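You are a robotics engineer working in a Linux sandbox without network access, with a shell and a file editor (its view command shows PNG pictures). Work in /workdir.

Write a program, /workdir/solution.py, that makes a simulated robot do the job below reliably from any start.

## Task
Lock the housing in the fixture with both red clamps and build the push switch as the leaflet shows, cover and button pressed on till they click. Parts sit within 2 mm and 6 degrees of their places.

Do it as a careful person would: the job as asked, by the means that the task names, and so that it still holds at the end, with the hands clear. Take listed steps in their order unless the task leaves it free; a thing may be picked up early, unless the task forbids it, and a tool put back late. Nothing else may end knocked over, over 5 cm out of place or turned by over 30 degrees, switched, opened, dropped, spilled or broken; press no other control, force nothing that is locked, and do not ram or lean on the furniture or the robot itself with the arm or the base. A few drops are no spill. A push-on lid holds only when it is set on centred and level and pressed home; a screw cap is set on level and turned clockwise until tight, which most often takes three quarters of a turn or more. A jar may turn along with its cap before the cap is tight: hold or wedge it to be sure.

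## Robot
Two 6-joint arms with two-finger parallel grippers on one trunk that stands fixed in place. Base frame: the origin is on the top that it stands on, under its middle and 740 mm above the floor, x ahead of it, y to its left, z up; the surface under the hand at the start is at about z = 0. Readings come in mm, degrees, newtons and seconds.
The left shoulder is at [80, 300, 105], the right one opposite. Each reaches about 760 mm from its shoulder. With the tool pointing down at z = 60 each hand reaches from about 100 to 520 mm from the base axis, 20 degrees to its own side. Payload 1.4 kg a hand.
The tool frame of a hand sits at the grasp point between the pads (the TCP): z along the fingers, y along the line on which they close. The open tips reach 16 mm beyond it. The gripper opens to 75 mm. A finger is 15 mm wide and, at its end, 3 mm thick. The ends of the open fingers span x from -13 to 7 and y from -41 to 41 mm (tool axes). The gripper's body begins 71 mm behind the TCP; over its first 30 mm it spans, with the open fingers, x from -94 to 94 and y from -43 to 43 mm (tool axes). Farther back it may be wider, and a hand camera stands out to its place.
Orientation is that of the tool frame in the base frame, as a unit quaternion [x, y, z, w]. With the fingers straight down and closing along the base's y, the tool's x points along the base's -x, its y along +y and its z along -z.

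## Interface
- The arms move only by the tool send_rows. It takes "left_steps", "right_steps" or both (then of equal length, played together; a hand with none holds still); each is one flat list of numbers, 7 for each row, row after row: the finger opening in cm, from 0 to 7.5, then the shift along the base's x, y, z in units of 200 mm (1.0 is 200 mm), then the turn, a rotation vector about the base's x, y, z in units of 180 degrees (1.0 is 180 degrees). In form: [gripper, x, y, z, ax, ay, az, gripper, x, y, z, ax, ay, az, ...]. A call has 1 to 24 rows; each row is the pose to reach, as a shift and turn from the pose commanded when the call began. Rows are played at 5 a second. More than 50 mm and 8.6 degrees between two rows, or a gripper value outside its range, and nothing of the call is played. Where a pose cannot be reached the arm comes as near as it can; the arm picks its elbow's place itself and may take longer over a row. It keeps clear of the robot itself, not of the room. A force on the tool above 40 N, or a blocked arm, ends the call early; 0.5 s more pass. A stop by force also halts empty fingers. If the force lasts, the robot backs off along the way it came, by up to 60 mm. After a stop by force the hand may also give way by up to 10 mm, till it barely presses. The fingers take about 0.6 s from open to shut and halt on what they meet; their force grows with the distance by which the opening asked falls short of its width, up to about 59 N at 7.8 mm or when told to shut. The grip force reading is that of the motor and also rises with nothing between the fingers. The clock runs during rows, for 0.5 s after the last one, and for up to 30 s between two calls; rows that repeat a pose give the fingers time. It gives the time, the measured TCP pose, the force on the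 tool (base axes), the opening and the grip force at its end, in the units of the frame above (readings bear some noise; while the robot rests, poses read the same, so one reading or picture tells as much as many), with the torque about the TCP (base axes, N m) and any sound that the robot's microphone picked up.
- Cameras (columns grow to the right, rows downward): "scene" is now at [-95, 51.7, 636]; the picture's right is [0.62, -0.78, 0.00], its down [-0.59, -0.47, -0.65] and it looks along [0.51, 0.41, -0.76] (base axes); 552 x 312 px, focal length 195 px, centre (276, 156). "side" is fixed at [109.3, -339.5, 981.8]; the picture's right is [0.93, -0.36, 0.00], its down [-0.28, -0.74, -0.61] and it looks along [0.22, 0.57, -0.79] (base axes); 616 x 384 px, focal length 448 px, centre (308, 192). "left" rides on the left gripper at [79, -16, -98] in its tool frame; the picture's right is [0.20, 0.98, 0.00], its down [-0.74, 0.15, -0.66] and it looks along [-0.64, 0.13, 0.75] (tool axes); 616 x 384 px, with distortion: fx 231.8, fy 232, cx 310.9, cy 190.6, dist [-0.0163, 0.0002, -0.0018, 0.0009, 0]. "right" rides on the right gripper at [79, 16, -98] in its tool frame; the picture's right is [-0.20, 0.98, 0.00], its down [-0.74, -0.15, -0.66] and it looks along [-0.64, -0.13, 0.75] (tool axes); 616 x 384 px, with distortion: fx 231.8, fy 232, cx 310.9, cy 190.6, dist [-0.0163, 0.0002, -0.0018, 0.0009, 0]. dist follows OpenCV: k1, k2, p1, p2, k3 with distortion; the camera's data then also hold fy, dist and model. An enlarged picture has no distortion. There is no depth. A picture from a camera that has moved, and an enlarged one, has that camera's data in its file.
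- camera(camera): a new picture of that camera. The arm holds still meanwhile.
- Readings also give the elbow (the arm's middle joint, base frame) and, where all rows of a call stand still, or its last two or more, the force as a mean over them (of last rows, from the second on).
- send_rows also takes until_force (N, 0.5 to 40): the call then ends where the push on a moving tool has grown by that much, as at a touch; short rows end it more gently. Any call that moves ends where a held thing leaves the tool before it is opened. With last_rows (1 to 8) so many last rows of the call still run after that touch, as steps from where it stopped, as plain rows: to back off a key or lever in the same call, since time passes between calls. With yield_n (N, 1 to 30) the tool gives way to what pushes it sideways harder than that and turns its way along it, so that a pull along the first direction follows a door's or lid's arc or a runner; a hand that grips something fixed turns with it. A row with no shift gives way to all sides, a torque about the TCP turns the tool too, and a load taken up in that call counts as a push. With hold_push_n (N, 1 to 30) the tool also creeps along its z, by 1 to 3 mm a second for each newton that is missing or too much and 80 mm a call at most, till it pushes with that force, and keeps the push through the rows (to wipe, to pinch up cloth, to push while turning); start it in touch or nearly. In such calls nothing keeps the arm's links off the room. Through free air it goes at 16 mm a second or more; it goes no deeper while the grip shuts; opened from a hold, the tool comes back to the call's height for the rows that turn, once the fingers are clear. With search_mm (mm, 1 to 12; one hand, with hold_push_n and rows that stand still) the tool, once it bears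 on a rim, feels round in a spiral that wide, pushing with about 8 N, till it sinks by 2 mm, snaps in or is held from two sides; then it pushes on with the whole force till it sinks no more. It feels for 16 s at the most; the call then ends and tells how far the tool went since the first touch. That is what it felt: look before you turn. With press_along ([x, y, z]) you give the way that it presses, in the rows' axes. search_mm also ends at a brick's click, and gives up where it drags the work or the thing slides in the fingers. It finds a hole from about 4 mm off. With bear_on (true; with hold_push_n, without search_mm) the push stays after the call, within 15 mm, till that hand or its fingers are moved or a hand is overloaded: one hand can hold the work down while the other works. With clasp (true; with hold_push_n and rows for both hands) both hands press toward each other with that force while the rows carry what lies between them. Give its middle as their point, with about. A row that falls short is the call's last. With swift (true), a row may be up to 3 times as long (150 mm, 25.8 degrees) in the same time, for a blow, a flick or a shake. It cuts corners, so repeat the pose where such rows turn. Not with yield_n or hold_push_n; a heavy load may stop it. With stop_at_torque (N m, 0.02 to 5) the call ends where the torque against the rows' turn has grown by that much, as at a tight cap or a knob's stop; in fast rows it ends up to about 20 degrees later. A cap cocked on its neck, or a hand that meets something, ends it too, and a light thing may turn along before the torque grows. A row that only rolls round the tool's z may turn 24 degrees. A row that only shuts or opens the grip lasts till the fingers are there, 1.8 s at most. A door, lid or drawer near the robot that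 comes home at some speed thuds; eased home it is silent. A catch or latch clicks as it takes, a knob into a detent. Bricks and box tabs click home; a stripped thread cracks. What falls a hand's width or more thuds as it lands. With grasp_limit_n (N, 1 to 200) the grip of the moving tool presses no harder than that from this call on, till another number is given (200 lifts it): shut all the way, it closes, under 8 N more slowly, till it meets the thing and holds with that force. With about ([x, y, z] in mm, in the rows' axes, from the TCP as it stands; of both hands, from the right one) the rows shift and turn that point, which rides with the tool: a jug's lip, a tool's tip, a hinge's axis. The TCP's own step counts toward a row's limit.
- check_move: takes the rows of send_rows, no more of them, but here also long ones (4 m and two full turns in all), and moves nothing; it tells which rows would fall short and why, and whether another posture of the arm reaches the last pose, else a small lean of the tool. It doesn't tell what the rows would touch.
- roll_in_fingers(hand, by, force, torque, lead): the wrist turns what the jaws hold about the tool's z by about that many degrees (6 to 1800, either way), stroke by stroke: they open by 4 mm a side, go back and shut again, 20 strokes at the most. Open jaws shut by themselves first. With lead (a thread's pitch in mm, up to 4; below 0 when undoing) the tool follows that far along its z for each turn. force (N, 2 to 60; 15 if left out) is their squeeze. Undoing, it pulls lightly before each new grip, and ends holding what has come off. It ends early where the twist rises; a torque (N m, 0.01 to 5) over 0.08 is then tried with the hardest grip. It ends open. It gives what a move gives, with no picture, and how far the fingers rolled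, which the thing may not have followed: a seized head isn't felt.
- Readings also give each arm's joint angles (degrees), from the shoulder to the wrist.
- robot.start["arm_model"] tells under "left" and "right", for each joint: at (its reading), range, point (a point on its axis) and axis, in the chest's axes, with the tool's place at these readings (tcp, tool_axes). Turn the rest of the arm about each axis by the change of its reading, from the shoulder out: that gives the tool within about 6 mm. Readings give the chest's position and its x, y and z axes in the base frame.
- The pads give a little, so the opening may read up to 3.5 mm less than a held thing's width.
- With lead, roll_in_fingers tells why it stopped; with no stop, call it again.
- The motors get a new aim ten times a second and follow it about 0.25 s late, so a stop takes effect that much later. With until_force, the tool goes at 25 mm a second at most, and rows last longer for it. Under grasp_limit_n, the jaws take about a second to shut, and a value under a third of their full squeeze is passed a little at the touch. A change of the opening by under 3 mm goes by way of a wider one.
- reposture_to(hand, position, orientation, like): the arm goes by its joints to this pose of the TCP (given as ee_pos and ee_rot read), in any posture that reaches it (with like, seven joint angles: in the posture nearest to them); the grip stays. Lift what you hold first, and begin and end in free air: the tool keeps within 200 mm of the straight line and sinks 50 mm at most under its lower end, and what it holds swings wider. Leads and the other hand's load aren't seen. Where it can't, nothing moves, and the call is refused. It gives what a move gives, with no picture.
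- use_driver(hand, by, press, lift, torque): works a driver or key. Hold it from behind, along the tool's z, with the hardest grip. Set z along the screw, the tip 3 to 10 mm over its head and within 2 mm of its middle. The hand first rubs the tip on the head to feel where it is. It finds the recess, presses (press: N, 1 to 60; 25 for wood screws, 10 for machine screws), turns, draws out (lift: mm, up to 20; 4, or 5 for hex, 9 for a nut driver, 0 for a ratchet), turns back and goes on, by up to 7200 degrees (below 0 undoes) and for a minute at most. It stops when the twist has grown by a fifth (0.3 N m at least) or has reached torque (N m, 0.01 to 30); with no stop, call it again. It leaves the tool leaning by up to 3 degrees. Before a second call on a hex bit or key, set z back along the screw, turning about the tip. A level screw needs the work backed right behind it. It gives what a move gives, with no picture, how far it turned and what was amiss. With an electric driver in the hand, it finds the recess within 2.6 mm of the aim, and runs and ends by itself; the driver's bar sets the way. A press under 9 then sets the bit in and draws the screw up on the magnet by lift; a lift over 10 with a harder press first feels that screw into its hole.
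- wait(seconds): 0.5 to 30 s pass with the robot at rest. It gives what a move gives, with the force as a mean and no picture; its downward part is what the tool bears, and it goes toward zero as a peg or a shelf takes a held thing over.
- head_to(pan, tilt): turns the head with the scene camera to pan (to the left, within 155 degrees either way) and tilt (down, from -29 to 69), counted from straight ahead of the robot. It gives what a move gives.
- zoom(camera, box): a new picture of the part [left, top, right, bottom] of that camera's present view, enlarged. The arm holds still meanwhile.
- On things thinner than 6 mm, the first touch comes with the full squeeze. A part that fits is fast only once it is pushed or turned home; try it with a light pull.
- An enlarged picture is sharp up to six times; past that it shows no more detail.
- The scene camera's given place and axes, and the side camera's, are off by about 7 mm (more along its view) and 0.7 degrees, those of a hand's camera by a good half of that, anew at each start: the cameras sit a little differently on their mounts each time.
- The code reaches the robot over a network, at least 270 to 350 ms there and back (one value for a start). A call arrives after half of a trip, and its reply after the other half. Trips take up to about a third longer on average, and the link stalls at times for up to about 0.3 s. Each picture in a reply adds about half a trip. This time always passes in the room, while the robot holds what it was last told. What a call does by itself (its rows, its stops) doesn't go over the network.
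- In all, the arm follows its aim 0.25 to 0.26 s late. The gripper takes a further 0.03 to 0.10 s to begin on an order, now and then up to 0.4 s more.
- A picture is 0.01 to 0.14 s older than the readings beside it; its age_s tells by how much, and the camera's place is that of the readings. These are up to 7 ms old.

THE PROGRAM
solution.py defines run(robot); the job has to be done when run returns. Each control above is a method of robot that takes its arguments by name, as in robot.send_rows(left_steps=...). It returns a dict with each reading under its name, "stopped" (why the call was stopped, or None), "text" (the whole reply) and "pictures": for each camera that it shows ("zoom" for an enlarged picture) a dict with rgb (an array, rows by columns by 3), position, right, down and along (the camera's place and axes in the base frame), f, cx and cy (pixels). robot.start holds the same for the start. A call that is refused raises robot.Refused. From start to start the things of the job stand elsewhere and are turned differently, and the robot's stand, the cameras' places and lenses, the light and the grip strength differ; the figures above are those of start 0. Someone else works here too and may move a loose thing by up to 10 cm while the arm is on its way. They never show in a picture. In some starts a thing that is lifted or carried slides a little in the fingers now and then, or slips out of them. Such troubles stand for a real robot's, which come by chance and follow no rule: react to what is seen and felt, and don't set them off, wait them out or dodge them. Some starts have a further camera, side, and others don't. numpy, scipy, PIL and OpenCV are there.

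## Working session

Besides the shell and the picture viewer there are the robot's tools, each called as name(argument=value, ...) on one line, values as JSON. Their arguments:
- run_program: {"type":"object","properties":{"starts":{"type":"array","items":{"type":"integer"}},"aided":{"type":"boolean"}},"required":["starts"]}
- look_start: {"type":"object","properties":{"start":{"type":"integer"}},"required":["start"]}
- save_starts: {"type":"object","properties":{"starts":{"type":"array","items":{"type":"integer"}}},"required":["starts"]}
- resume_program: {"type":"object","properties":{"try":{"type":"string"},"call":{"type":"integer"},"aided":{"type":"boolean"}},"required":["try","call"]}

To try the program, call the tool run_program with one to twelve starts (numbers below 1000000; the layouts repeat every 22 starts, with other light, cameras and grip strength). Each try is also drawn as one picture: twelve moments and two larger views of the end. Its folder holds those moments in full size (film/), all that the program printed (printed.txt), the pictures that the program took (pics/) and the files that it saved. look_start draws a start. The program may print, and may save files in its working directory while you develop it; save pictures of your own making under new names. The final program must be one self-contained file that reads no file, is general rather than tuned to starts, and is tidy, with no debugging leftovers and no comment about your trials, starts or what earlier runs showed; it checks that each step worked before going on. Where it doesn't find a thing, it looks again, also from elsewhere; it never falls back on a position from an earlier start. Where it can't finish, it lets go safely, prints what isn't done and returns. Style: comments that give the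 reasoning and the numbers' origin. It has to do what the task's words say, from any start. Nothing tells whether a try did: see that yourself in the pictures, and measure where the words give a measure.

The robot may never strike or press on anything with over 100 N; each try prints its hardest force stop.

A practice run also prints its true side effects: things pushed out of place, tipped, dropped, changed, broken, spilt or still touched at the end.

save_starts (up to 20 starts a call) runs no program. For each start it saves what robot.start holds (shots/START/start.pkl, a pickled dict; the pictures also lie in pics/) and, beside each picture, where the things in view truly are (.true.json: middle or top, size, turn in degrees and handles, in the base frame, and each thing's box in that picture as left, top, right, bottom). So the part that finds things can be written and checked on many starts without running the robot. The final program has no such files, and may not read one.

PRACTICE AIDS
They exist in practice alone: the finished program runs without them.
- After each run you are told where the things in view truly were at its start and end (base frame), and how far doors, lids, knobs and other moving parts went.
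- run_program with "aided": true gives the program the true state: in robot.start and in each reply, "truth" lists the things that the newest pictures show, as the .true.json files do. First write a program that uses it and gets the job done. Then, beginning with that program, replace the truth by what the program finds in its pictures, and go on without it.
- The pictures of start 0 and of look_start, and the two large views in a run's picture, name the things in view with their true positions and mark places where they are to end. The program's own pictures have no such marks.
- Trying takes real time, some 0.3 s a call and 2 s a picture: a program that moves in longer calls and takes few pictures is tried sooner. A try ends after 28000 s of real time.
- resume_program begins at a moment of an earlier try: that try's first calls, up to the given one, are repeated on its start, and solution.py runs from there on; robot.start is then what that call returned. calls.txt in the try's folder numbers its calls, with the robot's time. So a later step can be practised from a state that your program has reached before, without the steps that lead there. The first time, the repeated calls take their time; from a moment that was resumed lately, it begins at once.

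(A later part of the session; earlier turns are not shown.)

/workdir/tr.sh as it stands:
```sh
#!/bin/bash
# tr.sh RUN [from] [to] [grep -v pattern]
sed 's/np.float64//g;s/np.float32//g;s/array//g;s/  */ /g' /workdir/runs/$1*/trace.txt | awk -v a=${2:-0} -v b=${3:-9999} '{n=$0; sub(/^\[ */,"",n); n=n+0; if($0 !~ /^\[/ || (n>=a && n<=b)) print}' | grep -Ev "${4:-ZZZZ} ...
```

run_program(starts=[0,9])

```text
start 0: the program ran to its end; ended at 526 s after 227 calls; force stops 0; side effects: none; picture: runs/032_start0/film.png
truly, at the start (base frame, mm): long switch housing middle [477.0, 576.0, 11.0], turned 173.0 degrees; orange mains terminal middle [598.0, 337.0, 13.0], turned 164.0 degrees; green load terminal middle [214.0, -23.0, 13.0], turned -57.0 degrees; contact unit middle [488.0, 197.0, 20.0], turned -150.0 degrees; cord grip middle [415.0, 125.0, 12.0], turned 173.0 degrees; cord grip middle [215.0, 177.0, 12.0], turned -44.0 degrees; pilot lamp middle [683.0, 332.0, 16.0], turned 21.0 degrees; switch cover middle [207.0, 296.0, 10.0], turned -114.0 degrees; button cap middle [203.0, 67.0, 8.0], turned 105.0 degrees; left swing clamp middle [442.0, 270.0, 83.0], turned to 0.0 degrees (shut 90.0, open 0.0); right swing clamp middle [324.0, 152.0, 83.0], turned to 0.0 degrees (shut 90.0, open 0.0); leaflet middle [538.0, -27.0, 133.0], turned -136.0 degrees
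truly, at the end (base frame, mm): long switch housing middle [386.0, 209.0, 73.0], turned -135.0 degrees; orange mains terminal middle [405.0, 238.0, 82.0], turned -135.0 degrees; green load terminal middle [357.0, 190.0, 82.0], turned -135.0 degrees; contact unit middle [381.0, 214.0, 89.0], turned -135.0 degrees; cord grip middle [415.0, 125.0, 12.0], turned 173.0 degrees; cord grip middle [215.0, 177.0, 12.0], turned -44.0 degrees; pilot lamp middle [683.0, 332.0, 16.0], turned 21.0 degrees; switch cover middle [207.0, 296.0, 10.0], turned -114.0 degrees; button cap middle [203.0, 67.0, 8.0], turned 105.0 degrees; right swing clamp middle [329.0, 152.0, 83.0], turned to 90.0 degrees (shut 90.0, open 0.0); left swing clamp middle [442.0, 265.0, 83.0], turned to 90.0 degrees (shut 90.0, open 0.0); leaflet middle [538.0, -27.0, 133.0], turned -136.0 degrees
truly, parts that move: left swing clamp turns from 90 (shut) to 0 (open) degrees: 0 at the start, 0 to 90 on the way, 90 at the end; right swing clamp turns from 90 (shut) to 0 (open) degrees: 0 at the start, 0 to 90 on the way, 90 at the end
setback: the green terminal cannot be gripped
setback: the green terminal cannot be gripped
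setback: the green terminal cannot be gripped
setback: the green terminal cannot be gripped
setback: the green terminal cannot be gripped
setback: the green terminal cannot be gripped
setback: the green terminal cannot be gripped
setback: the green terminal cannot be gripped
setback: the green terminal cannot be gripped
setback: the green terminal cannot be gripped
setback: the green terminal cannot be gripped
setback: the green terminal cannot be gripped
setback: the green terminal cannot be gripped
setback: the green terminal cannot be gripped
setback: the green terminal cannot be gripped
setback: the green terminal cannot be gripped
setback: the green terminal cannot be gripped
setback: the green terminal cannot be gripped
setback: the green terminal cannot be gripped
setback: the green terminal cannot be gripped
not done: green terminal, first cord grip, second cord grip, lamp, cover, button

start 9: the program ran to its end; ended at 1473 s after 612 calls; force stops 2, the hardest at 46 N; side effects: none; picture: runs/032_start9/film.png
truly, at the start (base frame, mm): long switch housing middle [74.0, 551.0, 11.0], turned 141.0 degrees; orange mains terminal middle [368.0, 383.0, 13.0], turned 142.0 degrees; green load terminal middle [147.0, -117.0, 13.0], turned 165.0 degrees; contact unit middle [264.0, 479.0, 20.0], turned 109.0 degrees; cord grip middle [97.0, 58.0, 12.0], turned -127.0 degrees; cord grip middle [347.0, -119.0, 12.0], turned -46.0 degrees; pilot lamp middle [345.0, 621.0, 16.0], turned -104.0 degrees; switch cover middle [117.0, 137.0, 10.0], turned 15.0 degrees; button cap middle [325.0, -7.0, 8.0], turned 44.0 degrees; left swing clamp middle [271.0, 253.0, 83.0], turned to 0.0 degrees (shut 90.0, open 0.0); leaflet middle [560.0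, 121.0, 133.0], turned -96.0 degrees; right swing clamp middle [271.0, 87.0, 83.0], turned to 0.0 degrees (shut 90.0, open 0.0)
truly, at the end (base frame, mm): long switch housing middle [275.0, 169.0, 73.0], turned -90.0 degrees; green load terminal middle [269.0, 136.0, 82.0], turned -90.0 degrees; contact unit middle [269.0, 169.0, 89.0], turned -90.0 degrees; cord grip middle [293.0, 135.0, 81.0], turned -90.0 degrees; cord grip middle [293.0, 204.0, 81.0], turned -90.0 degrees; pilot lamp middle [293.0, 169.0, 85.0], turned -158.0 degrees; switch cover middle [275.0, 169.0, 89.0], turned -90.0 degrees; button cap middle [281.0, 160.0, 110.0], turned 165.0 degrees; left swing clamp middle [275.0, 249.0, 83.0], turned to 90.0 degrees (shut 90.0, open 0.0); right swing clamp middle [275.0, 91.0, 83.0], turned to 90.0 degrees (shut 90.0, open 0.0)
truly, parts that move: left swing clamp turns from 90 (shut) to 0 (open) degrees: 0 at the start, 0 to 90 on the way, 90 at the end; right swing clamp turns from 90 (shut) to 0 (open) degrees: 0 at the start, 0 to 90 on the way, 90 at the end
setback: the left arm stopped: stopped in row 2 (left hand): the force on the tool passed its limit at 46 N (the readings are from after the stop); the commanded pose is now the measured one
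setback: the left arm stopped: stopped in row 2 (left hand): the force on the tool passed its limit at 45 N (the readings are from after the stop); the commanded pose is now the measured one
setback: the button is not in its place
setback: the button is not to be found
setback: the button is not to be found
ile "/workdir/parts/75_finding.py", line 234, in find
    self.explore()
    ~~~~~~~~~~~~^^
  File "/workdir/parts/75_finding.py", line 226, in explore
    self.note_hints(Search(view, self.occluders(view)), target, 260, 520)
                    ~~~~~~^^^^^^^^^^^^^^^^^^^^^^^^^^^^
  File "/workdir/parts/45_search.py", line 19, in __init__
    self.tint = tint - (np.median(bench, 0) if len(bench) > 200 else [*BENCH_TINT, 4.9]).astype(np.float32)
                       ^^^^^^^^^^^^^^^^^^^^^^^^^^^^^^^^^^^^^^^^^^^^^^^^^^^^^^^^^^^^^^^^^^^^^^^^
AttributeError: 'list' object has no attribute 'astype'
```

```bash
cd /workdir; ./tr.sh 032_start9 0 9999 "   fit |   route|   settle|hints" | head -150
```

```text
[ 1] route left [ -1. -44. 22. -22. 0. 0.] 1 0.5s
[ 3] route right [ 0. -44. 22. -22. 0. 0.] 1 0.5s
[ 15] plates 0.86 (7.4 6.6 -3.6 | 0.2 -0.1 0.3)
[ 15] plates fixture 0.720003990993755
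[ 15] plates leaflet 0.8590442556623359
[ 15] route left [ 55. -44. 22. -22. 0. 0.] 1 0.0s
[ 16] route right [-55. -44. 22. -22. 0. 0.] 1 0.0s
[ 28] FIND button
[ 30] route left [-23. -33. 20. -6. -3. 83.] 1 0.1s
[ 32] fit fixture sup 0.63 mer 0.62 L2007 f232 off (0.3 -12.4 -8.5 | -3.3 -0.8 1.0) sig 33.4 5.1 1.1s
[ 32] fit left clamp sup 0.45 mer 0.45 L166 f232 off (-0.0 -0.1 -0.1 | 0.0 0.0 -0.1) sig 0.9 3.0 0.3s
[ 32] fit right clamp sup 0.59 mer 0.59 L294 f232 off (0.0 0.1 0.0 | -0.0 -0.0 0.6) sig 1.0 3.0 0.5s
[ 32] fit leaflet sup 0.82 mer 0.78 L768 f232 off (1.0 -0.6 -4.4 | -0.8 -0.3 -0.4) sig 4.5 1.7 0.5s
[ 32] route left [ -6. -7. 16. -13. -1. 20.] 1 0.0s
[ 34] fit fixture sup 0.74 mer 0.71 L3310 f305 off (4.7 3.4 7.3 | -0.2 -1.0 0.1) sig 5.7 1.3 1.1s
[ 34] fit left clamp sup 0.65 mer 0.64 L475 f305 off (-0.0 0.1 0.0 | -0.0 0.1 -0.3) sig 0.6 1.8 0.3s
[ 34] fit right clamp sup 0.58 mer 0.58 L354 f305 off (-0.0 -0.0 0.0 | -0.1 0.0 0.1) sig 0.6 0.8 0.1s
[ 34] route left [-45. 11. -4. -12. 0. -28.] 1 0.1s
[ 36] fit fixture sup 0.73 mer 0.68 L2174 f333 off (-5.7 -1.2 2.3 | -1.7 -0.5 -0.1) sig 5.1 1.1 1.0s
[ 36] fit left clamp sup 0.00 mer 0.00 L0 f333 off (0.0 0.0 0.0 | 0.0 0.0 0.0) sig 0.7 0.5 0.1s
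[ 36] fit right clamp sup 0.50 mer 0.50 L517 f333 off (-0.0 0.1 -0.3 | 0.0 -0.2 -0.1) sig 0.6 0.6 0.1s
[ 36] route left [-42. -4. 13. -13. 1. -79.] 1 0.0s
[ 38] fit fixture sup 0.68 mer 0.67 L2239 f281 off (0.1 0.6 0.1 | 0.2 -0.7 -0.0) sig 4.0 1.0 0.9s
[ 38] fit left clamp sup 0.98 mer 0.98 L63 f281 off (0.1 0.1 -0.0 | -0.0 0.0 0.0) sig 0.7 0.5 0.1s
[ 38] fit right clamp sup 0.53 mer 0.53 L246 f281 off (0.1 0.0 0.0 | 0.0 0.1 -0.1) sig 0.6 0.5 0.1s
[ 38] route left [-56. 28. -12. -21. 0. -83.] 1 0.1s
[ 40] inspect button [323. -12. 8.] 1 ((0.71), (0.9), (1.61), '(322.5 -9.0 -2.3 | 0.0 0.5 5.5)')
[ 40] FOUND button (323.2 -9.2 -0.0 | -0.0 0.0 5.5)
[ 40] FIND cover
[ 40] route left [-83. -4. 29. -15. -2. -78.] 1 0.1s
[ 42] inspect cover [137. 152. 10.] 1 ((0.82), (0.95), (0.21), '(121.9 146.6 3.2 | 0.2 0.8 14.9)')
[ 42] FOUND cover (123.1 146.3 0.1 | 0.0 0.0 14.9)
[ 42] FIND orange terminal
[ 42] route left [ 6. 9. 12. -26. 0. -81.] 3 0.4s
[ 44] inspect orange terminal [372. 375. 12.] 1 ((0.83), (0.88), (0.72), '(377.7 377.7 1.3 | 0.4 -0.3 141.3)')
[ 44] inspect orange terminal [381. 363. 12.] 1 ((0.36), (0.56), (0.01), '(375.2 374.7 1.4 | 0.2 0.3 -38.7)')
[ 44] FOUND orange terminal (378.0 377.1 0.0 | 0.0 -0.0 141.4)
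[ 44] FIND lamp
[ 44] route left [ 40. 15. 5. -40. 3. -82.] 1 0.1s
[ 46] inspect lamp [371. 615. 24.] 1 ((0.57), (0.85), (1.42), '(366.1 615.1 2.6 | 0.3 -0.2 3.4)')
[ 46] FOUND lamp (365.3 614.1 0.1 | 0.0 -0.0 3.4)
[ 46] FIND housing
[ 46] route left [ 77. 13. 11. -14. -1. -81.] 1 0.1s
[ 48] inspect housing [ 81. 559. 7.] 1 ((0.78), (0.85), (0.31), '(92.2 549.1 6.5 | 0.9 -0.3 140.9)')
[ 48] FOUND housing (92.6 549.3 0.2 | 0.0 -0.0 140.8)
[ 48] FIND green terminal
[ 48] route left [-76. 44. -40. -8. 0. -2.] 1 0.1s
[ 51] inspect green terminal [ 151. -128. 12.] 1 ((0.72), (0.84), (0.56), '(145.7 -113.8 3.9 | 1.7 0.3 164.8)')
[ 51] inspect green terminal [ 142. -110. 12.] 1 ((0.72), (0.84), (0.62), '(145.7 -113.8 3.9 | 1.7 0.3 164.8)')
[ 51] FOUND green terminal (147.3 -114.0 0.1 | 0.0 0.0 164.8)
[ 51] FIND first cord grip
[ 51] route left [-49. 48. -45. -9. -1. 84.] 1 0.1s
[ 53] inspect first cord grip [ 349. -125. 12.] 1 ((0.72), (0.81), (1.54), '(344.4 -123.3 0.1 | -0.2 0.1 133.2)')
[ 53] FOUND first cord grip (344.2 -123.0 -0.0 | -0.0 0.0 133.2)
[ 53] FIND second cord grip
[ 53] route left [-70. 4. 19. -13. 2. 79.] 1 0.1s
[ 55] inspect second cord grip [51. 12. 12.] 1 ((0.28), (0.43), (0.05), '(43.7 5.9 0.1 | 0.0 0.0 177.4)')
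[ 55] inspect second cord grip [105. 70. 12.] 1 ((0.65), (0.88), (1.53), '(99.7 66.1 0.9 | -0.1 -0.2 52.7)')
[ 55] FOUND second cord grip (99.4 66.0 0.0 | -0.0 -0.0 52.7)
[ 55] FIND contact unit
[ 55] route left [ 51. 10. 13. -13. 2. 81.] 2 0.2s
[ 58] inspect contact unit [279. 481. 9.] 1 ((0.69), (0.71), (0.43), '(277.9 474.7 0.9 | 0.8 -0.8 108.3)')
[ 58] FOUND contact unit (277.9 473.3 0.0 | 0.0 -0.0 108.3)
[ 58] ADVANCE housing clock 168.2
[ 58] choice housing 1.1 ('left', '(0.0 0.0 22.9 | 0.0 180.0 0.0)', (75.0))
[ 58] route left [ 90. 3. 29. -33. 0. 51.] 1 0.1s
[ 60] fit housing sup 0.64 mer 0.58 L3576 f392 off (2.1 -2.8 4.1 | 0.6 -1.8 -0.0) sig 4.2 1.0 0.7s
[ 61] settle (2.6 -6.2 -5.0 | -0.7 -1.0 0.3) -> (-0.3 -3.0 -1.1 | 0.2 -0.1 -0.4) in 1
[ 63] fit housing sup 0.58 mer 0.57 L3614 f372 off (0.9 0.2 0.7 | 0.3 -0.1 0.1) sig 1.8 0.6 1.1s
[ 63] settle (-0.0 0.9 1.1 | -0.4 0.3 -0.0) -> (-0.0 0.9 1.1 | -0.4 0.3 -0.0) in 0
[ 66] fit housing sup 0.60 mer 0.59 L3577 f374 off (0.7 0.4 0.3 | 0.5 0.1 0.2) sig 1.6 2.7 0.9s
[ 66] ADVANCE housing clock 183.4
[ 66] deliver housing 0.5516732116228769 inf
[ 66] route left [-38. 1. 15. -17. -1. -53.] 2 0.8s
[ 69] fit fixture sup 0.60 mer 0.59 L1459 f341 off (-1.7 0.3 -1.7 | -0.0 0.0 0.2) sig 3.9 1.0 0.7s
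[ 69] fit housing sup 0.56 mer 0.49 L3379 f341 off (-0.5 -0.2 -2.5 | -0.1 -1.0 -0.1) sig 0.8 1.6 0.6s
[ 71] settle (0.8 2.5 19.4 | -1.3 1.0 -0.4) -> (-0.3 0.0 -1.3 | -0.3 0.2 -0.3) in 2
[ 72] fit fixture sup 0.61 mer 0.60 L2176 f324 off (0.5 -0.7 -1.0 | 0.0 0.2 -0.3) sig 1.6 0.5 1.0s
[ 72] fit housing sup 0.53 mer 0.52 L3212 f324 off (0.1 -0.2 -0.3 | -0.2 -0.3 -0.1) sig 0.9 1.6 0.6s
[ 73] settle (-0.9 -0.9 -0.4 | -0.4 0.6 -0.2) -> (-0.9 0.1 -0.6 | -0.6 0.6 0.1) in 1
[ 74] fit fixture sup 0.60 mer 0.60 L2105 f327 off (-0.0 0.1 0.2 | 0.0 0.0 -0.0) sig 0.6 0.3 1.4s
[ 74] fit housing sup 0.51 mer 0.51 L3246 f327 off (0.0 0.0 -0.0 | 0.0 -0.1 -0.1) sig 0.9 1.6 0.8s
[ 76] settle (-0.7 -0.1 -0.7 | -0.5 0.8 0.1) -> (0.2 -0.1 -0.3 | -0.0 0.1 0.0) in 2
[ 77] fit fixture sup 0.59 mer 0.58 L2110 f327 off (0.1 0.4 0.4 | -0.1 -0.3 -0.0) sig 1.0 0.3 1.2s
[ 77] fit housing sup 0.50 mer 0.50 L3235 f327 off (0.0 -0.0 0.0 | -0.0 -0.1 -0.0) sig 0.9 1.6 0.7s
[ 77] settle (0.5 0.0 -0.7 | 0.0 0.1 -0.0) -> (0.5 0.0 -0.7 | 0.0 0.1 -0.0) in 0
[ 77] entry (1.0 0.6 3.3 | 1.0 -0.8 -0.0)
[ 78] down (-0.1 -0.2 61.5 | 0.5 -0.3 -0.0) [1.7, -2.4, 12.1] []
[ 79] fit fixture sup 0.69 mer 0.68 L2249 f312 off (0.5 -0.1 -0.8 | -0.1 0.2 0.1) sig 1.1 0.4 1.3s
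[ 79] fit housing sup 0.55 mer 0.55 L2914 f312 off (0.0 -0.1 0.0 | -0.0 -0.6 -0.1) sig 0.9 1.6 0.6s
[ 79] seen (-0.6 0.1 62.3 | 0.5 -0.9 -0.1)
[ 83] fit fixture sup 0.64 mer 0.64 L2633 f339 off (-0.5 -0.6 -0.2 | -0.2 0.2 0.1) sig 1.9 0.5 1.6s
[ 83] fit housing sup 0.60 mer 0.58 L2671 f339 off (-0.7 0.0 -0.1 | 0.0 -0.6 -0.1) sig 2.1 1.2 1.6s
[ 83] seat housing (-0.4 0.0 -0.1 | 0.0 -0.5 -0.1)
[ 83] ADVANCE left clamp clock 223.2
[ 83] route left [-10. -1. 16. -15. -0. 9.] 2 0.1s
[ 85] fit left clamp sup 0.59 mer 0.57 L1464 f835 off (2.2 2.0 -1.1 | 0.7 0.3 -0.1) sig 3.7 1.0 0.8s
[ 86] settle (0.4 -3.8 -0.6 | -0.3 -0.3 0.1) -> (1.3 -1.6 0.1 | -0.3 0.3 -0.1) in 1
[ 88] fit left clamp sup 0.55 mer 0.55 L1593 f844 off (-0.8 0.5 0.2 | 0.1 0.2 0.3) sig 1.8 0.5 0.8s
[ 88] settle (-0.0 -0.8 -0.2 | -0.3 0.1 -0.5) -> (-0.0 -0.8 -0.2 | -0.3 0.1 -0.5) in 0
[ 90] TEXT send_rows None heard: click
[ 91] turned (-79.8 1.2 -1.6 | -0.1 -0.1 90.5) [8.6, -1.6, 1.2] ['heard: click']
[ 95] fit fixture sup 0.68 mer 0.67 L2539 f457 off (2.9 1.3 -1.0 | -0.5 -0.3 0.1) sig 3.9 0.9 0.8s
[ 95] fit housing sup 0.56 mer 0.54 L2261 f457 off (-0.0 -0.2 -0.2 | -0.4 1.0 0.2) sig 0.7 0.6 0.2s
[ 95] fit left clamp sup 0.65 mer 0.65 L790 f457 off (0.0 0.1 -0.1 | -0.0 0.2 -0.5) sig 0.6 4.0 0.3s
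[ 95] clamp left clamp 89.47630601269744
[ 95] ADVANCE right clamp clock 252.0
[ 95] route left [-43. 8. 6. -20. 7. 43.] 2 0.2s
[ 97] fit right clamp sup 0.58 mer 0.57 L1435 f844 off (-1.1 -0.5 -0.2 | -0.5 -0.1 -0.7) sig 3.6 0.9 0.7s
[ 98] settle (-3.0 3.3 -0.2 | 0.4 0.2 1.0) -> (-0.4 0.6 -0.6 | 0.2 0.1 -0.3) in 1
[100] fit right clamp sup 0.61 mer 0.61 L1576 f842 off (0.4 -0.3 -0.5 | -0.1 -0.2 -0.2) sig 1.9 0.6 0.6s
[100] settle (-1.0 0.2 0.0 | 0.2 -0.1 -0.0) -> (-1.0 0.2 0.0 | 0.2 -0.1 -0.0) in 0
[102] TEXT send_rows None heard: click
[103] turned (81.8 -2.6 -1.3 | -0.7 -0.6 -90.5) [4.3, -0.8, 0.0] ['heard: click']
[107] fit fixture sup 0.67 mer 0.66 L1654 f412 off (-1.1 -2.2 -0.2 | -0.5 -0.1 0.1) sig 3.9 0.9 0.6s
[107] fit housing sup 0.51 mer 0.47 L1954 f412 off (0.2 0.5 -0.3 | 0.5 -0.9 -0.1) sig 0.7 0.6 0.1s
[107] fit right clamp sup 0.60 mer 0.59 L733 f412 off (-0.2 -0.1 -0.4 | 0.2 0.1 -0.0) sig 0.7 4.0 0.3s
[107] clamp right clamp 90.03181626569595
[107] ADVANCE contact unit clock 279.3
[107] choice contact unit 1.2 ('left', '(-0.0 -0.0 31.4 | 0.0 180.0 0.0)', (48.0))
[107] route left [ 46. 7. 22. -29. -0. 62.] 2 0.3s
[110] fit contact unit sup 0.64 mer 0.63 L1968 f1132 off (1.4 -2.2 1.2 | 0.1 -0.4 -0.1) sig 4.2 1.1 0.7s
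[111] settle (-2.2 -2.6 -1.7 | -0.5 -0.3 0.1) -> (-1.1 -0.5 -0.5 | -0.1 -0.2 -0.0) in 1
[113] fit contact unit sup 0.59 mer 0.59 L2248 f1101 off (0.8 0.1 0.4 | 0.0 0.2 -0.1) sig 1.9 0.6 0.7s
[113] settle (-0.5 1.6 1.4 | -0.4 0.4 -0.2) -> (-0.5 1.6 1.4 | -0.4 0.4 -0.2) in 0
[116] fit contact unit sup 0.67 mer 0.66 L1865 f1070 off (0.4 0.3 -0.5 | 0.5 -0.8 0.1) sig 1.7 2.7 0.5s
[116] ADVANCE contact unit clock 300.9
[116] deliver contact unit 0.8356462576234526 inf
[116] route left [-39. 1. 11. -11. -0. -52.] 2 0.5s
[119] fit fixture sup 0.65 mer 0.63 L2901 f431 off (-3.2 -1.6 -0.7 | -1.3 0.5 0.2) sig 3.8 0.9 0.7s
[119] fit housing sup 0.47 mer 0.44 L2500 f431 off (-0.1 0.0 -0.1 | 0.9 -0.4 0.1) sig 0.5 0.4 0.2s
[119] fit contact unit sup 0.67 mer 0.67 L752 f431 off (0.0 -0.0 0.0 | -0.1 -0.1 0.0) sig 1.0 1.6 0.4s
[122] settle (7.6 2.2 17.4 | -0.9 -0.6 -0.6) -> (0.0 0.1 0.8 | -0.2 -0.1 -0.3) in 3
[123] fit fixture sup 0.60 mer 0.59 L2818 f436 off (1.1 0.2 -1.0 | -0.3 0.2 -0.2) sig 1.8 0.5 1.0s
[123] fit housing sup 0.48 mer 0.46 L2450 f436 off (-0.2 -0.1 0.2 | 0.3 -0.5 0.0) sig 0.4 0.3 0.1s
[123] fit contact unit sup 0.63 mer 0.63 L755 f436 off (0.2 0.1 -0.3 | 0.0 0.1 0.0) sig 1.0 1.6 0.3s
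[125] settle (-0.9 -0.2 1.5 | -0.2 -0.4 -0.1) -> (-0.1 0.2 1.2 | -0.3 -0.1 -0.1) in 2
[126] fit fixture sup 0.60 mer 0.58 L2970 f453 off (0.1 -0.6 0.1 | -0.3 0.2 -0.1) sig 0.6 0.2 1.2s
[126] fit housing sup 0.48 mer 0.47 L2570 f453 off (0.1 -0.1 0.2 | 0.2 -0.4 -0.0) sig 0.3 0.3 0.3s
[126] fit contact unit sup 0.63 mer 0.63 L783 f453 off (0.0 0.0 -0.0 | -0.0 0.0 0.0) sig 1.0 1.6 0.4s
[126] settle (-0.2 -0.3 1.1 | -0.3 -0.2 -0.0) -> (-0.2 -0.3 1.1 | -0.3 -0.2 -0.0) in 0
[126] entry (0.0 0.6 5.1 | 0.7 -0.6 -0.0)
[127] down (0.5 -0.5 5.6 | -0.1 0.0 -0.1) [3.8, -2.6, 13.3] []
[128] fit fixture sup 0.62 mer 0.61 L2450 f408 off (0.8 -0.4 -0.7 | 0.2 -0.1 -0.0) sig 1.5 0.4 1.2s
[128] fit housing sup 0.52 mer 0.50 L2643 f408 off (-0.1 0.3 -0.2 | 0.2 0.1 -0.3) sig 0.4 0.3 0.3s
[128] fit contact unit sup 0.60 mer 0.60 L542 f408 off (0.1 0.0 0.1 | 0.1 -0.6 -0.1) sig 1.0 1.6 0.4s
[128] seen (0.2 0.1 6.4 | -0.3 -0.5 0.1)
[132] fit fixture sup 0.58 mer 0.54 L2743 f444 off (-0.2 -1.1 -0.6 | -1.2 -0.1 -0.0) sig 1.9 0.5 1.5s
[132] fit housing sup 0.53 mer 0.51 L2812 f444 off (-0.4 0.3 0.1 | 0.4 0.0 -0.0) sig 0.4 0.3 0.2s
[132] fit contact unit sup 0.65 mer 0.65 L643 f444 off (0.1 0.1 -0.2 | 0.1 -0.3 0.2) sig 2.1 1.2 0.4s
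```

```bash
cd /workdir; sed -i 's/\${4:-ZZZZ}/${4:- fit | route | settle |hints|inspect|FIND|FOUND|plates|deliver}/' tr.sh; ./tr.sh 032_start9 132 420
```

```text
[132] seat contact unit (0.0 0.1 -0.2 | 0.1 -0.3 0.2)
[132] ADVANCE orange terminal clock 336.6
[132] choice orange terminal 3.4 ('left', '(2.0 -0.0 32.2 | -179.3 0.0 15.7)', (48.0))
[140] ADVANCE orange terminal clock 355.6
[153] entry (0.5 1.3 5.5 | 2.2 -1.3 0.4)
[154] down (0.0 -0.4 6.8 | -0.2 -0.0 0.0) [3.4, 0.5, 13.9] []
[155] seen (0.3 -0.2 6.6 | -0.0 0.2 -0.1)
[159] seat orange terminal (0.2 0.2 -0.3 | -0.4 0.1 0.4)
[159] ADVANCE green terminal clock 395.5
[159] choice green terminal 1.4 ('left', '(-0.0 -2.0 32.2 | -122.0 122.0 10.7)', (41.0))
[170] ADVANCE green terminal clock 419.7
[183] entry (-0.2 0.5 3.4 | 1.1 -0.8 -0.0)
[184] down (-0.2 -0.1 7.3 | 0.3 -0.3 0.0) [3.9, 0.5, 14.3] []
[185] seen (-0.2 0.1 7.3 | 0.2 -0.4 -0.1)
[189] seat green terminal (0.2 0.3 -0.7 | -0.9 0.2 0.1)
[189] ADVANCE first cord grip clock 457.5
[189] choice first cord grip 11.0 ('left', '(3.9 -0.0 32.0 | -177.3 0.0 31.3)', (28.0))
[199] ADVANCE first cord grip clock 480.4
[206] ADVANCE first cord grip clock 494.6
[206] choice first cord grip 1.2 ('left', '(0.0 2.0 31.7 | 122.0 122.0 -10.7)', (41.0))
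[215] ADVANCE first cord grip clock 511.9
[222] entry (-0.6 -0.7 5.0 | -2.1 0.5 -0.2)
[223] down (-0.3 0.9 7.4 | -0.2 0.0 -0.2) [1.6, -1.0, 15.2] []
[224] seen (-0.1 0.3 7.7 | -1.1 0.4 -0.5)
[228] seat first cord grip (-0.1 -0.0 1.0 | 0.1 -0.1 180.0)
[228] ADVANCE second cord grip clock 540.5
[228] choice second cord grip 1.5 ('left', '(0.0 2.0 31.7 | 122.0 122.0 -10.7)', (41.0))
[240] ADVANCE second cord grip clock 563.3
[256] entry (-0.9 -0.3 3.7 | -1.6 0.1 0.3)
[257] down (-0.0 0.9 7.2 | 0.0 0.0 -0.2) [0.9, -1.9, 14.0] []
[258] seen (-0.0 0.6 7.4 | -0.2 0.2 -0.2)
[262] seat second cord grip (0.0 -0.0 0.8 | -0.1 -0.4 -179.9)
[262] ADVANCE lamp clock 606.7
[262] choice lamp 1.2 ('left', '(-1.4 -1.4 36.2 | -65.3 157.7 5.7)', (30.6))
[273] ADVANCE lamp clock 629.0
[294] entry (0.8 0.3 2.8 | 0.5 -0.8 0.2)
[295] down (1.4 0.2 4.2 | 0.2 -0.0 -0.1) [2.5, -2.1, 12.5] []
[296] seen (1.2 0.2 4.7 | 0.3 -0.1 -0.2)
[300] seat lamp (0.3 -0.0 -1.3 | 0.4 0.4 45.0)
[300] ADVANCE cover clock 678.9
[300] choice cover 3.7 ('left', '(0.0 0.0 21.4 | 0.0 180.0 0.0)', (75.0))
[310] ADVANCE cover clock 697.2
[326] entry (0.8 1.2 4.7 | 1.7 -1.1 -0.0)
[327] down (0.1 0.3 25.3 | 0.2 0.2 -0.0) [-1.8, 1.7, 1.0] []
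[328] seen (0.4 0.4 25.8 | 0.2 0.2 -0.1)
[330] entry (0.4 0.8 5.5 | 1.2 -0.8 -0.1)
[331] TEXT send_rows None heard: snap
[331] down (-0.1 -0.6 17.1 | 0.1 -0.0 0.0) [5.2, -3.3, 12.5] ['heard: snap']
[332] seen (-0.2 -0.3 16.8 | 0.1 -0.1 -0.1)
[336] seat cover (-0.2 0.0 -0.4 | -0.5 -0.1 0.0)
[336] ADVANCE button clock 750.7
[336] choice button 2.6 ('left', '(0.0 0.0 19.4 | 127.3 127.3 0.0)', (43.0))
[346] ADVANCE button clock 769.7
[354] entry (-0.5 0.0 4.4 | -0.4 2.1 -0.1)
[355] TEXT send_rows None heard: snap
[355] down (1.1 -0.3 35.8 | 0.2 0.1 -0.1) [6.0, 0.4, 12.7] ['heard: snap']
[356] seen (1.1 0.1 35.9 | 0.5 0.1 0.0)
[360] seat button (-0.2 -0.6 -2.4 | 0.4 0.8 -135.0)
[360] ADVANCE button clock 797.6
[368] push 6 (-0.7 -9.2 129.6 | -68.6 -166.0 -4.9) [0.6, -2.9, 12.1] []
[369] push 12 (-1.0 -9.0 127.3 | -68.5 -166.2 -6.1) [-1.7, -1.0, 20.9] []
[370] push 18 (-1.7 -9.6 124.4 | -68.7 -165.6 -6.5) [-6.1, -0.9, 28.7] []
[371] push 24 (-1.7 -9.5 123.7 | -68.8 -165.9 -8.3) [-6.2, -1.8, 38.7] []
[372] TEXT send_rows stopped in row 2 (left hand): the force on the tool passed its limit at 46 N (the readings are from after the stop); the commanded pose is now the measured one stops so 
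[372] SETBACK the left arm stopped: stopped in row 2 (left hand): the force on the tool passed its limit at 46 N (the readings are from after the stop); the commanded pose is now the measure
[373] TEXT send_rows None stops so far: 1, the hardest at 46 N
[373] ADVANCE button clock 825.6
[374] TEXT reposture_to None stops so far: 1, the hardest at 46 N
[375] TEXT send_rows None stops so far: 1, the hardest at 46 N
[377] TEXT send_rows None stops so far: 1, the hardest at 46 N
[378] TEXT send_rows None stops so far: 1, the hardest at 46 N
[379] TEXT send_rows None stops so far: 1, the hardest at 46 N
[381] TEXT send_rows None stops so far: 1, the hardest at 46 N
[382] TEXT send_rows None stops so far: 1, the hardest at 46 N
[383] TEXT send_rows None stops so far: 1, the hardest at 46 N
[384] TEXT send_rows None stops so far: 1, the hardest at 46 N
[385] TEXT send_rows None stops so far: 1, the hardest at 46 N
[386] TEXT send_rows None stops so far: 1, the hardest at 46 N
[387] TEXT send_rows None stops so far: 1, the hardest at 46 N
[388] TEXT send_rows None stops so far: 1, the hardest at 46 N
[389] TEXT send_rows None stops so far: 1, the hardest at 46 N
[390] TEXT send_rows None stops so far: 1, the hardest at 46 N
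[391] TEXT send_rows None stops so far: 1, the hardest at 46 N
[392] TEXT send_rows None stops so far: 1, the hardest at 46 N
[393] TEXT send_rows None stops so far: 1, the hardest at 46 N
[394] TEXT send_rows None stops so far: 1, the hardest at 46 N
[394] push 6 (-3.9 -14.7 129.1 | -65.2 156.9 8.7) [2.1, 0.8, 15.6] []
[395] TEXT send_rows None stops so far: 1, the hardest at 46 N
[395] push 12 (-3.9 -14.6 126.6 | -64.8 155.9 9.7) [-1.3, 0.0, 23.3] []
[396] TEXT send_rows None stops so far: 1, the hardest at 46 N
[396] push 18 (-4.7 -15.9 124.5 | -64.7 155.7 10.0) [-2.8, 0.9, 30.0] []
[397] TEXT send_rows None stops so far: 1, the hardest at 46 N
[397] push 24 (-4.6 -15.9 123.8 | -64.4 155.0 10.6) [-2.8, 0.8, 38.7] []
[398] TEXT send_rows stopped in row 2 (left hand): the force on the tool passed its limit at 45 N (the readings are from after the stop); the commanded pose is now the measured one stops so 
[398] SETBACK the left arm stopped: stopped in row 2 (left hand): the force on the tool passed its limit at 45 N (the readings are from after the stop); the commanded pose is now the measure
[399] TEXT send_rows None stops so far: 2, the hardest at 46 N
[399] ADVANCE button clock 868.7
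[399] choice button 1.9 ('left', '(1.4 1.4 20.2 | 162.2 67.2 -14.2)', (43.0))
[400] TEXT reposture_to None stops so far: 2, the hardest at 46 N
[401] TEXT send_rows None stops so far: 2, the hardest at 46 N
[403] TEXT send_rows None stops so far: 2, the hardest at 46 N
[404] TEXT send_rows None stops so far: 2, the hardest at 46 N
[405] TEXT send_rows None stops so far: 2, the hardest at 46 N
[406] TEXT send_rows None stops so far: 2, the hardest at 46 N
[408] TEXT send_rows None stops so far: 2, the hardest at 46 N
[409] TEXT send_rows None heard: pop | stops so far: 2, the hardest at 46 N
[410] ADVANCE button clock 887.7
[411] TEXT send_rows None stops so far: 2, the hardest at 46 N
[413] TEXT send_rows None stops so far: 2, the hardest at 46 N
[415] TEXT send_rows None stops so far: 2, the hardest at 46 N
[416] TEXT send_rows None stops so far: 2, the hardest at 46 N
[418] TEXT send_rows None stops so far: 2, the hardest at 46 N
[419] entry (-0.1 -0.2 4.2 | -0.2 1.6 0.4)
[420] TEXT send_rows None stops so far: 2, the hardest at 46 N
[420] down (-1.6 -0.5 41.2 | -0.3 1.2 -0.0) [2.8, -1.3, 15.6] []
 File "/workdir/harness.py", line 85, in devrun
 job.build();job.finish()
 ~~~~~~~~~^^
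 File "/workdir/parts/90_job.py", line 89, in build
 if not self.insist(lambda: self.advance(name), lambda: name in self.fitted, 24):
 ~~~~~~~~~~~^^^^^^^^^^^^^^^^^^^^^^^^^^^^^^^^^^^^^^^^^^^^^^^^^^^^^^^^^^^^^
 File "/workdir/parts/90_job.py", line 74, in insist
 action()
 ~~~~~~^^
 File "/workdir/parts/90_job.py", line 89, in <lambda>
 if not self.insist(lambda: self.advance(name), lambda: name in self.fitted, 24):
 ~~~~~~~~~~~~^^^^^^
 File "/workdir/harness.py", line 72, in advance
 return _advance(self,name)
 File "/workdir/parts/90_job.py", line 38, in advance
 self.find(name)
 ~~~~~~~~~^^^^^^
 File "/workdir/harness.py", line 76, in find
 ~~~~~^^^^^^^^^^^
 File "/workdir/parts/75_finding.py", line 234, in find
 self.explore()
 ~~~~~~~~~~~~^^
 File "/workdir/parts/75_finding.py", line 226, in explore
 ~~~~~~^^^^^^^^^^^^^^^^^^^^^^^^^^^^
 File "/workdir/parts/45_search.py", line 19, in __init__
 self.tint = tint - (np.median(bench, 0) if len(bench) > 200 else [*BENCH_TINT, 4.9]).astype()
 ^^^^^^^^^^^^^^^^^^^^^^^^^^^^^^^^^^^^^^^^^^^^^^^^^^^^^^^^^^^^^^^^^^^^^^^^
AttributeError: 'list' object has no attribute 'astype'
```

```bash
cd /workdir; sed -i 's/if odd or r\[.stopped.\]: say/odd=[l for l in odd if not l.startswith("stops so far")]\n                if odd or r["stopped"]: say/' harness.py; ./tr.sh 032_start0 0 227 " fit | route | settle |hints|FIND|plates" | uniq | head -90
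```

```text
[ 39] inspect button [195. 65. 8.] 1 ((0.86), (0.96), (1.82), '(196.6 66.0 -3.2 | -0.6 0.4 -8.0)')
[ 39] FOUND button (196.8 67.1 -0.1 | -0.0 0.0 -8.0)
[ 41] inspect orange terminal [594. 339. 12.] 1 ((0.88), (0.89), (0.62), '(595.9 335.7 3.7 | -1.0 -0.6 163.4)')
[ 41] inspect orange terminal [606. 321. 12.] 1 ((0.88), (0.89), (0.81), '(595.9 335.7 3.7 | -1.0 -0.6 163.4)')
[ 41] FOUND orange terminal (594.1 335.4 0.0 | -0.0 -0.0 163.4)
[ 43] inspect green terminal [204. -21. 12.] 1 ((0.83), (0.86), (1.68), '(207.8 -24.4 0.8 | -0.1 -0.3 -57.1)')
[ 43] FOUND green terminal (207.6 -24.1 0.0 | -0.0 -0.0 -57.1)
[ 45] inspect cover [203. 310. 10.] 1 ((0.93), (0.95), (0.23), '(199.9 297.3 -0.3 | -0.6 0.1 -114.4)')
[ 45] FOUND cover (200.7 297.5 -0.0 | -0.0 0.0 -114.4)
[ 47] inspect lamp [680. 332. 24.] 1 ((0.58), (0.86), (1.44), '(679.3 331.9 -2.5 | 0.0 -0.1 -1.4)')
[ 47] FOUND lamp (679.4 332.0 -0.0 | 0.0 -0.0 -1.4)
[ 49] inspect first cord grip [202. 180. 12.] 1 ((0.72), (0.79), (1.51), '(208.8 177.3 0.2 | 0.3 -0.0 135.5)')
[ 49] inspect first cord grip [263. 175. 12.] 1 ((0.24), (0.56), (0.21), '(269.1 180.2 -0.4 | -0.7 -0.3 44.9)')
[ 49] FOUND first cord grip (209.1 177.2 0.0 | 0.0 -0.0 135.5)
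[ 51] inspect second cord grip [407. 120. 12.] 1 ((0.63), (0.82), (0.0), '(411.2 124.2 0.3 | -0.2 0.1 -7.1)')
[ 51] FOUND second cord grip (411.3 124.5 0.0 | -0.0 0.0 -7.1)
[ 53] inspect housing [470. 578. 7.] 1 ((0.77), (0.88), (0.33), '(473.3 577.6 0.8 | -0.4 -0.4 172.9)')
[ 53] FOUND housing (472.8 577.1 0.0 | -0.0 -0.0 172.9)
[ 55] inspect contact unit [410. 614. 9.] 1 None
[ 55] inspect contact unit [350. 725. 9.] 1 None
[ 55] inspect contact unit [407. 614. 17.] 5 ((0.47), (0.56), (0.32), '(413.1 603.4 39.1 | 15.1 177.8 -4.1)')
[ 55] explore [120. 420. 0.] 0.7098275322931034
[ 57] explore [560. 320. 0.] 0.6398519679183321
[ 61] inspect contact unit [490. 186. 9.] 1 ((0.59), (0.72), (0.3), '(483.8 197.6 -2.8 | -0.2 0.4 -149.6)')
[ 61] inspect contact unit [475. 201. 9.] 1 ((0.59), (0.72), (0.3), '(483.8 197.6 -2.8 | -0.2 0.3 -149.6)')
[ 61] FOUND contact unit (484.0 197.4 -0.1 | -0.0 0.0 -149.6)
[ 61] ADVANCE housing clock 176.8
[ 61] choice housing 2.5 ('left', '(2.0 -0.0 23.7 | -179.3 0.0 15.7)', (75.0))
[ 70] ADVANCE housing clock 198.5
[ 70] deliver housing 0.9986219572289085 inf
[ 76] entry (-0.7 0.1 4.0 | 0.8 0.6 0.2)
[ 77] down (0.0 -1.0 62.0 | 0.1 0.2 0.1) [2.2, -1.3, 11.3] []
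[ 78] seen (-0.3 -0.4 63.1 | -0.0 0.4 0.2)
[ 82] seat housing (-0.8 0.1 -0.5 | 0.2 0.2 0.2)
[ 82] ADVANCE left clamp clock 228.2
[ 91] TEXT send_rows None heard: click
[ 92] turned (-81.2 -1.1 0.1 | -0.5 -0.0 90.7) [-10.0, 2.0, -0.1] ['heard: click']
[ 96] clamp left clamp 89.94706146066935
[ 96] ADVANCE right clamp clock 258.6
[103] TEXT send_rows None heard: click
[104] turned (82.8 0.9 1.2 | 1.5 -0.1 -90.4) [5.9, -7.6, 2.9] ['heard: click']
[108] clamp right clamp 89.89428459530643
[108] ADVANCE contact unit clock 285.0
[108] choice contact unit 1.6 ('left', '(-0.0 -0.0 31.4 | 127.3 -127.3 -0.0)', (45.0))
[124] ADVANCE contact unit clock 314.3
[124] deliver contact unit 0.9392036168898342 inf
[131] entry (0.3 0.3 4.7 | 1.1 0.7 -0.3)
[132] down (0.9 -0.7 5.3 | 0.2 0.2 -0.2) [5.9, -3.0, 12.1] []
[133] seen (0.3 0.7 6.1 | 0.7 0.1 -0.2)
[137] seat contact unit (0.0 0.1 -0.7 | -0.1 0.2 -0.0)
[137] ADVANCE orange terminal clock 343.4
[137] choice orange terminal 2.4 ('left', '(3.9 -0.0 32.5 | -177.3 0.0 31.3)', (48.0))
[152] ADVANCE orange terminal clock 371.6
[152] deliver orange terminal 1.3315128094741202 inf
[156] entry (-0.3 0.2 5.4 | 0.9 0.4 -0.1)
[157] down (0.4 -0.9 5.7 | 0.3 -0.0 -0.1) [3.0, -0.3, 12.2] []
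[158] seen (-0.1 -0.3 6.4 | 0.4 0.3 -0.2)
[162] seat orange terminal (0.1 0.1 0.1 | -0.4 -0.2 0.5)
[162] ADVANCE green terminal clock 393.6
[162] choice green terminal 1.0 ('left', '(-0.0 -0.0 31.4 | 0.0 180.0 0.0)', (48.0))
[173] ADVANCE green terminal clock 415.3
[173] deliver green terminal 0.7868759869255757 inf
[186] entry (-0.0 0.0 4.2 | 1.0 -0.6 -0.3)
[187] down (0.2 -0.7 4.5 | 0.1 -0.2 0.0) [2.0, -1.0, 11.4] []
[188] seen (0.1 0.1 6.3 | -0.8 0.0 -0.1)
[192] seat green terminal (0.0 0.3 -1.5 | -0.3 0.0 -0.6)
[192] ADVANCE green terminal clock 452.6
[203] push 6 (35.2 -8.5 104.9 | -0.7 -179.4 0.2) [2.0, -1.3, 12.6] []
[204] push 12 (34.7 -9.2 104.6 | -0.8 -178.7 -1.6) [-1.5, -0.9, 18.3] []
[209] seat green terminal (0.2 0.6 -2.6 | 0.4 0.6 -0.4)
[209] ADVANCE green terminal clock 479.6
[219] push 6 (34.3 -6.4 105.9 | -0.5 -178.1 -1.0) [1.3, -0.6, 11.3] []
[220] push 12 (34.3 -6.7 105.0 | -0.5 -177.7 -3.1) [-1.8, -1.6, 16.7] []
[225] seat green terminal (0.1 0.7 -2.6 | 0.2 0.8 -0.6)
[225] ADVANCE green terminal clock 505.7
[225] choice green terminal inf False
[225] SETBACK the green terminal cannot be gripped
[225] ADVANCE green terminal clock 505.7
[225] choice green terminal inf False
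[225] SETBACK the green terminal cannot be gripped
[225] ADVANCE green terminal clock 505.7
[225] choice green terminal inf False
[225] SETBACK the green terminal cannot be gripped
[225] ADVANCE green terminal clock 505.7
[225] choice green terminal inf False
[225] SETBACK the green terminal cannot be gripped
[225] ADVANCE green terminal clock 505.7
[225] choice green terminal inf False
[225] SETBACK the green terminal cannot be gripped
[225] ADVANCE green terminal clock 505.7
```

```bash
cd /workdir/runs/032_start9; ls -l --time-style=+%T cp_*.pkl | awk '{printf "%s %s; ",$6,$7}'; echo; ls -l --time-style=+%T ../032_start0/cp_*.pkl | awk '{printf "%s %s; ",$6,$7}'; echo; head -5 calls.txt | cut -c1-200; du -sh /workdir/runs; df -h /workdir | tail -1; nproc; cd ..; ../tr.sh 032_start9 420 612 | head -40
```

```text
23:04:06 cp_058.pkl; 23:04:19 cp_066.pkl; 23:05:04 cp_083.pkl; 23:05:23 cp_095.pkl; 23:05:41 cp_107.pkl; 23:05:55 cp_116.pkl; 23:06:30 cp_132.pkl; 23:06:43 cp_140.pkl; 23:07:31 cp_159.pkl; 23:07:54 cp_170.pkl; 23:08:35 cp_189.pkl; 23:08:54 cp_199.pkl; 23:09:03 cp_206.pkl; 23:09:17 cp_215.pkl; 23:09:46 cp_228.pkl; 23:10:03 cp_240.pkl; 23:10:49 cp_262.pkl; 23:11:04 cp_273.pkl; 23:11:51 cp_300.pkl; 23:12:07 cp_310.pkl; 23:13:23 cp_336.pkl; 23:13:37 cp_346.pkl; 23:14:07 cp_360.pkl; 23:14:26 cp_373.pkl; 23:14:57 cp_399.pkl; 23:15:12 cp_410.pkl; 23:16:04 cp_430.pkl; 23:17:52 cp_492.pkl; 23:20:29 cp_579.pkl; 
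23:04:22 ../032_start0/cp_061.pkl; 23:04:39 ../032_start0/cp_070.pkl; 23:05:12 ../032_start0/cp_082.pkl; 23:05:33 ../032_start0/cp_096.pkl; 23:05:52 ../032_start0/cp_108.pkl; 23:06:11 ../032_start0/cp_124.pkl; 23:06:40 ../032_start0/cp_137.pkl; 23:07:00 ../032_start0/cp_152.pkl; 23:07:29 ../032_start0/cp_162.pkl; 23:07:51 ../032_start0/cp_173.pkl; 23:08:34 ../032_start0/cp_192.pkl; 23:08:55 ../032_start0/cp_209.pkl; 23:09:26 ../032_start0/cp_225.pkl; 
1 1.0 s reposture_to
2 3.9 s send_rows
3 5.0 s reposture_to
4 8.0 s send_rows
5 9.6 s head_to
1.4G	/workdir/runs
/dev/vda        252G  3.1G   79G   4% /
2
[420] TEXT send_rows None stops so far: 2, the hardest at 46 N
[420] down (-1.6 -0.5 41.2 | -0.3 1.2 -0.0) [2.8, -1.3, 15.6] []
[421] seen (-2.0 -0.2 40.0 | -0.4 1.2 -0.2)
[422] TEXT send_rows None stops so far: 2, the hardest at 46 N
[422] push 6 (1.8 -7.0 121.6 | -119.2 120.5 11.7) [2.2, -0.6, 14.0] []
[423] TEXT send_rows None stops so far: 2, the hardest at 46 N
[423] push 12 (2.1 -6.4 120.8 | -118.4 119.5 12.2) [-0.8, 1.1, 20.4] []
[424] TEXT send_rows None stops so far: 2, the hardest at 46 N
[424] push 18 (5.2 -1.6 112.9 | -117.2 118.2 12.9) [-1.3, 2.7, 23.9] []
[425] TEXT send_rows None stops so far: 2, the hardest at 46 N
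[426] TEXT send_rows None stops so far: 2, the hardest at 46 N
[427] TEXT send_rows None stops so far: 2, the hardest at 46 N
[429] TEXT send_rows None stops so far: 2, the hardest at 46 N
[430] SETBACK the button is not in its place
[430] ADVANCE button clock 931.7
[430] explore [180. 180. 0.] 0.42380326466358564
[431] TEXT send_rows None stops so far: 2, the hardest at 46 N
[432] explore [400. 180. 0.] 0.3133555016372993
[433] TEXT send_rows None stops so far: 2, the hardest at 46 N
[434] explore [380. 80. 0.] 0.1526119844284601
[435] TEXT send_rows None stops so far: 2, the hardest at 46 N
[436] explore [160. 80. 0.] 0.12971501940165317
[437] TEXT send_rows None stops so far: 2, the hardest at 46 N
[438] explore [380. 280. 0.] 0.12591539840214944
[439] TEXT send_rows None stops so far: 2, the hardest at 46 N
[440] explore [220. 240. 0.] 0.10530018536060416
[441] TEXT send_rows None stops so far: 2, the hardest at 46 N
[443] TEXT send_rows None stops so far: 2, the hardest at 46 N
[444] explore [320. 360. 0.] 0.0874186111111538
[445] TEXT send_rows None stops so far: 2, the hardest at 46 N
[446] explore [220. 140. 0.] 0.06902573273295301
[447] TEXT send_rows None stops so far: 2, the hardest at 46 N
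[448] explore [360. 180. 0.] 0.06280927482622783
[449] TEXT send_rows None stops so far: 2, the hardest at 46 N
[450] explore [340. 20. 0.] 0.04758974270947369
[451] TEXT send_rows None stops so far: 2, the hardest at 46 N
[452] explore [220. 300. 0.] 0.04674871442395213
[453] TEXT send_rows None stops so far: 2, the hardest at 46 N
[454] explore [200. 40. 0.] 0.03892276631772318
[455] TEXT send_rows None stops so far: 2, the hardest at 46 N
```

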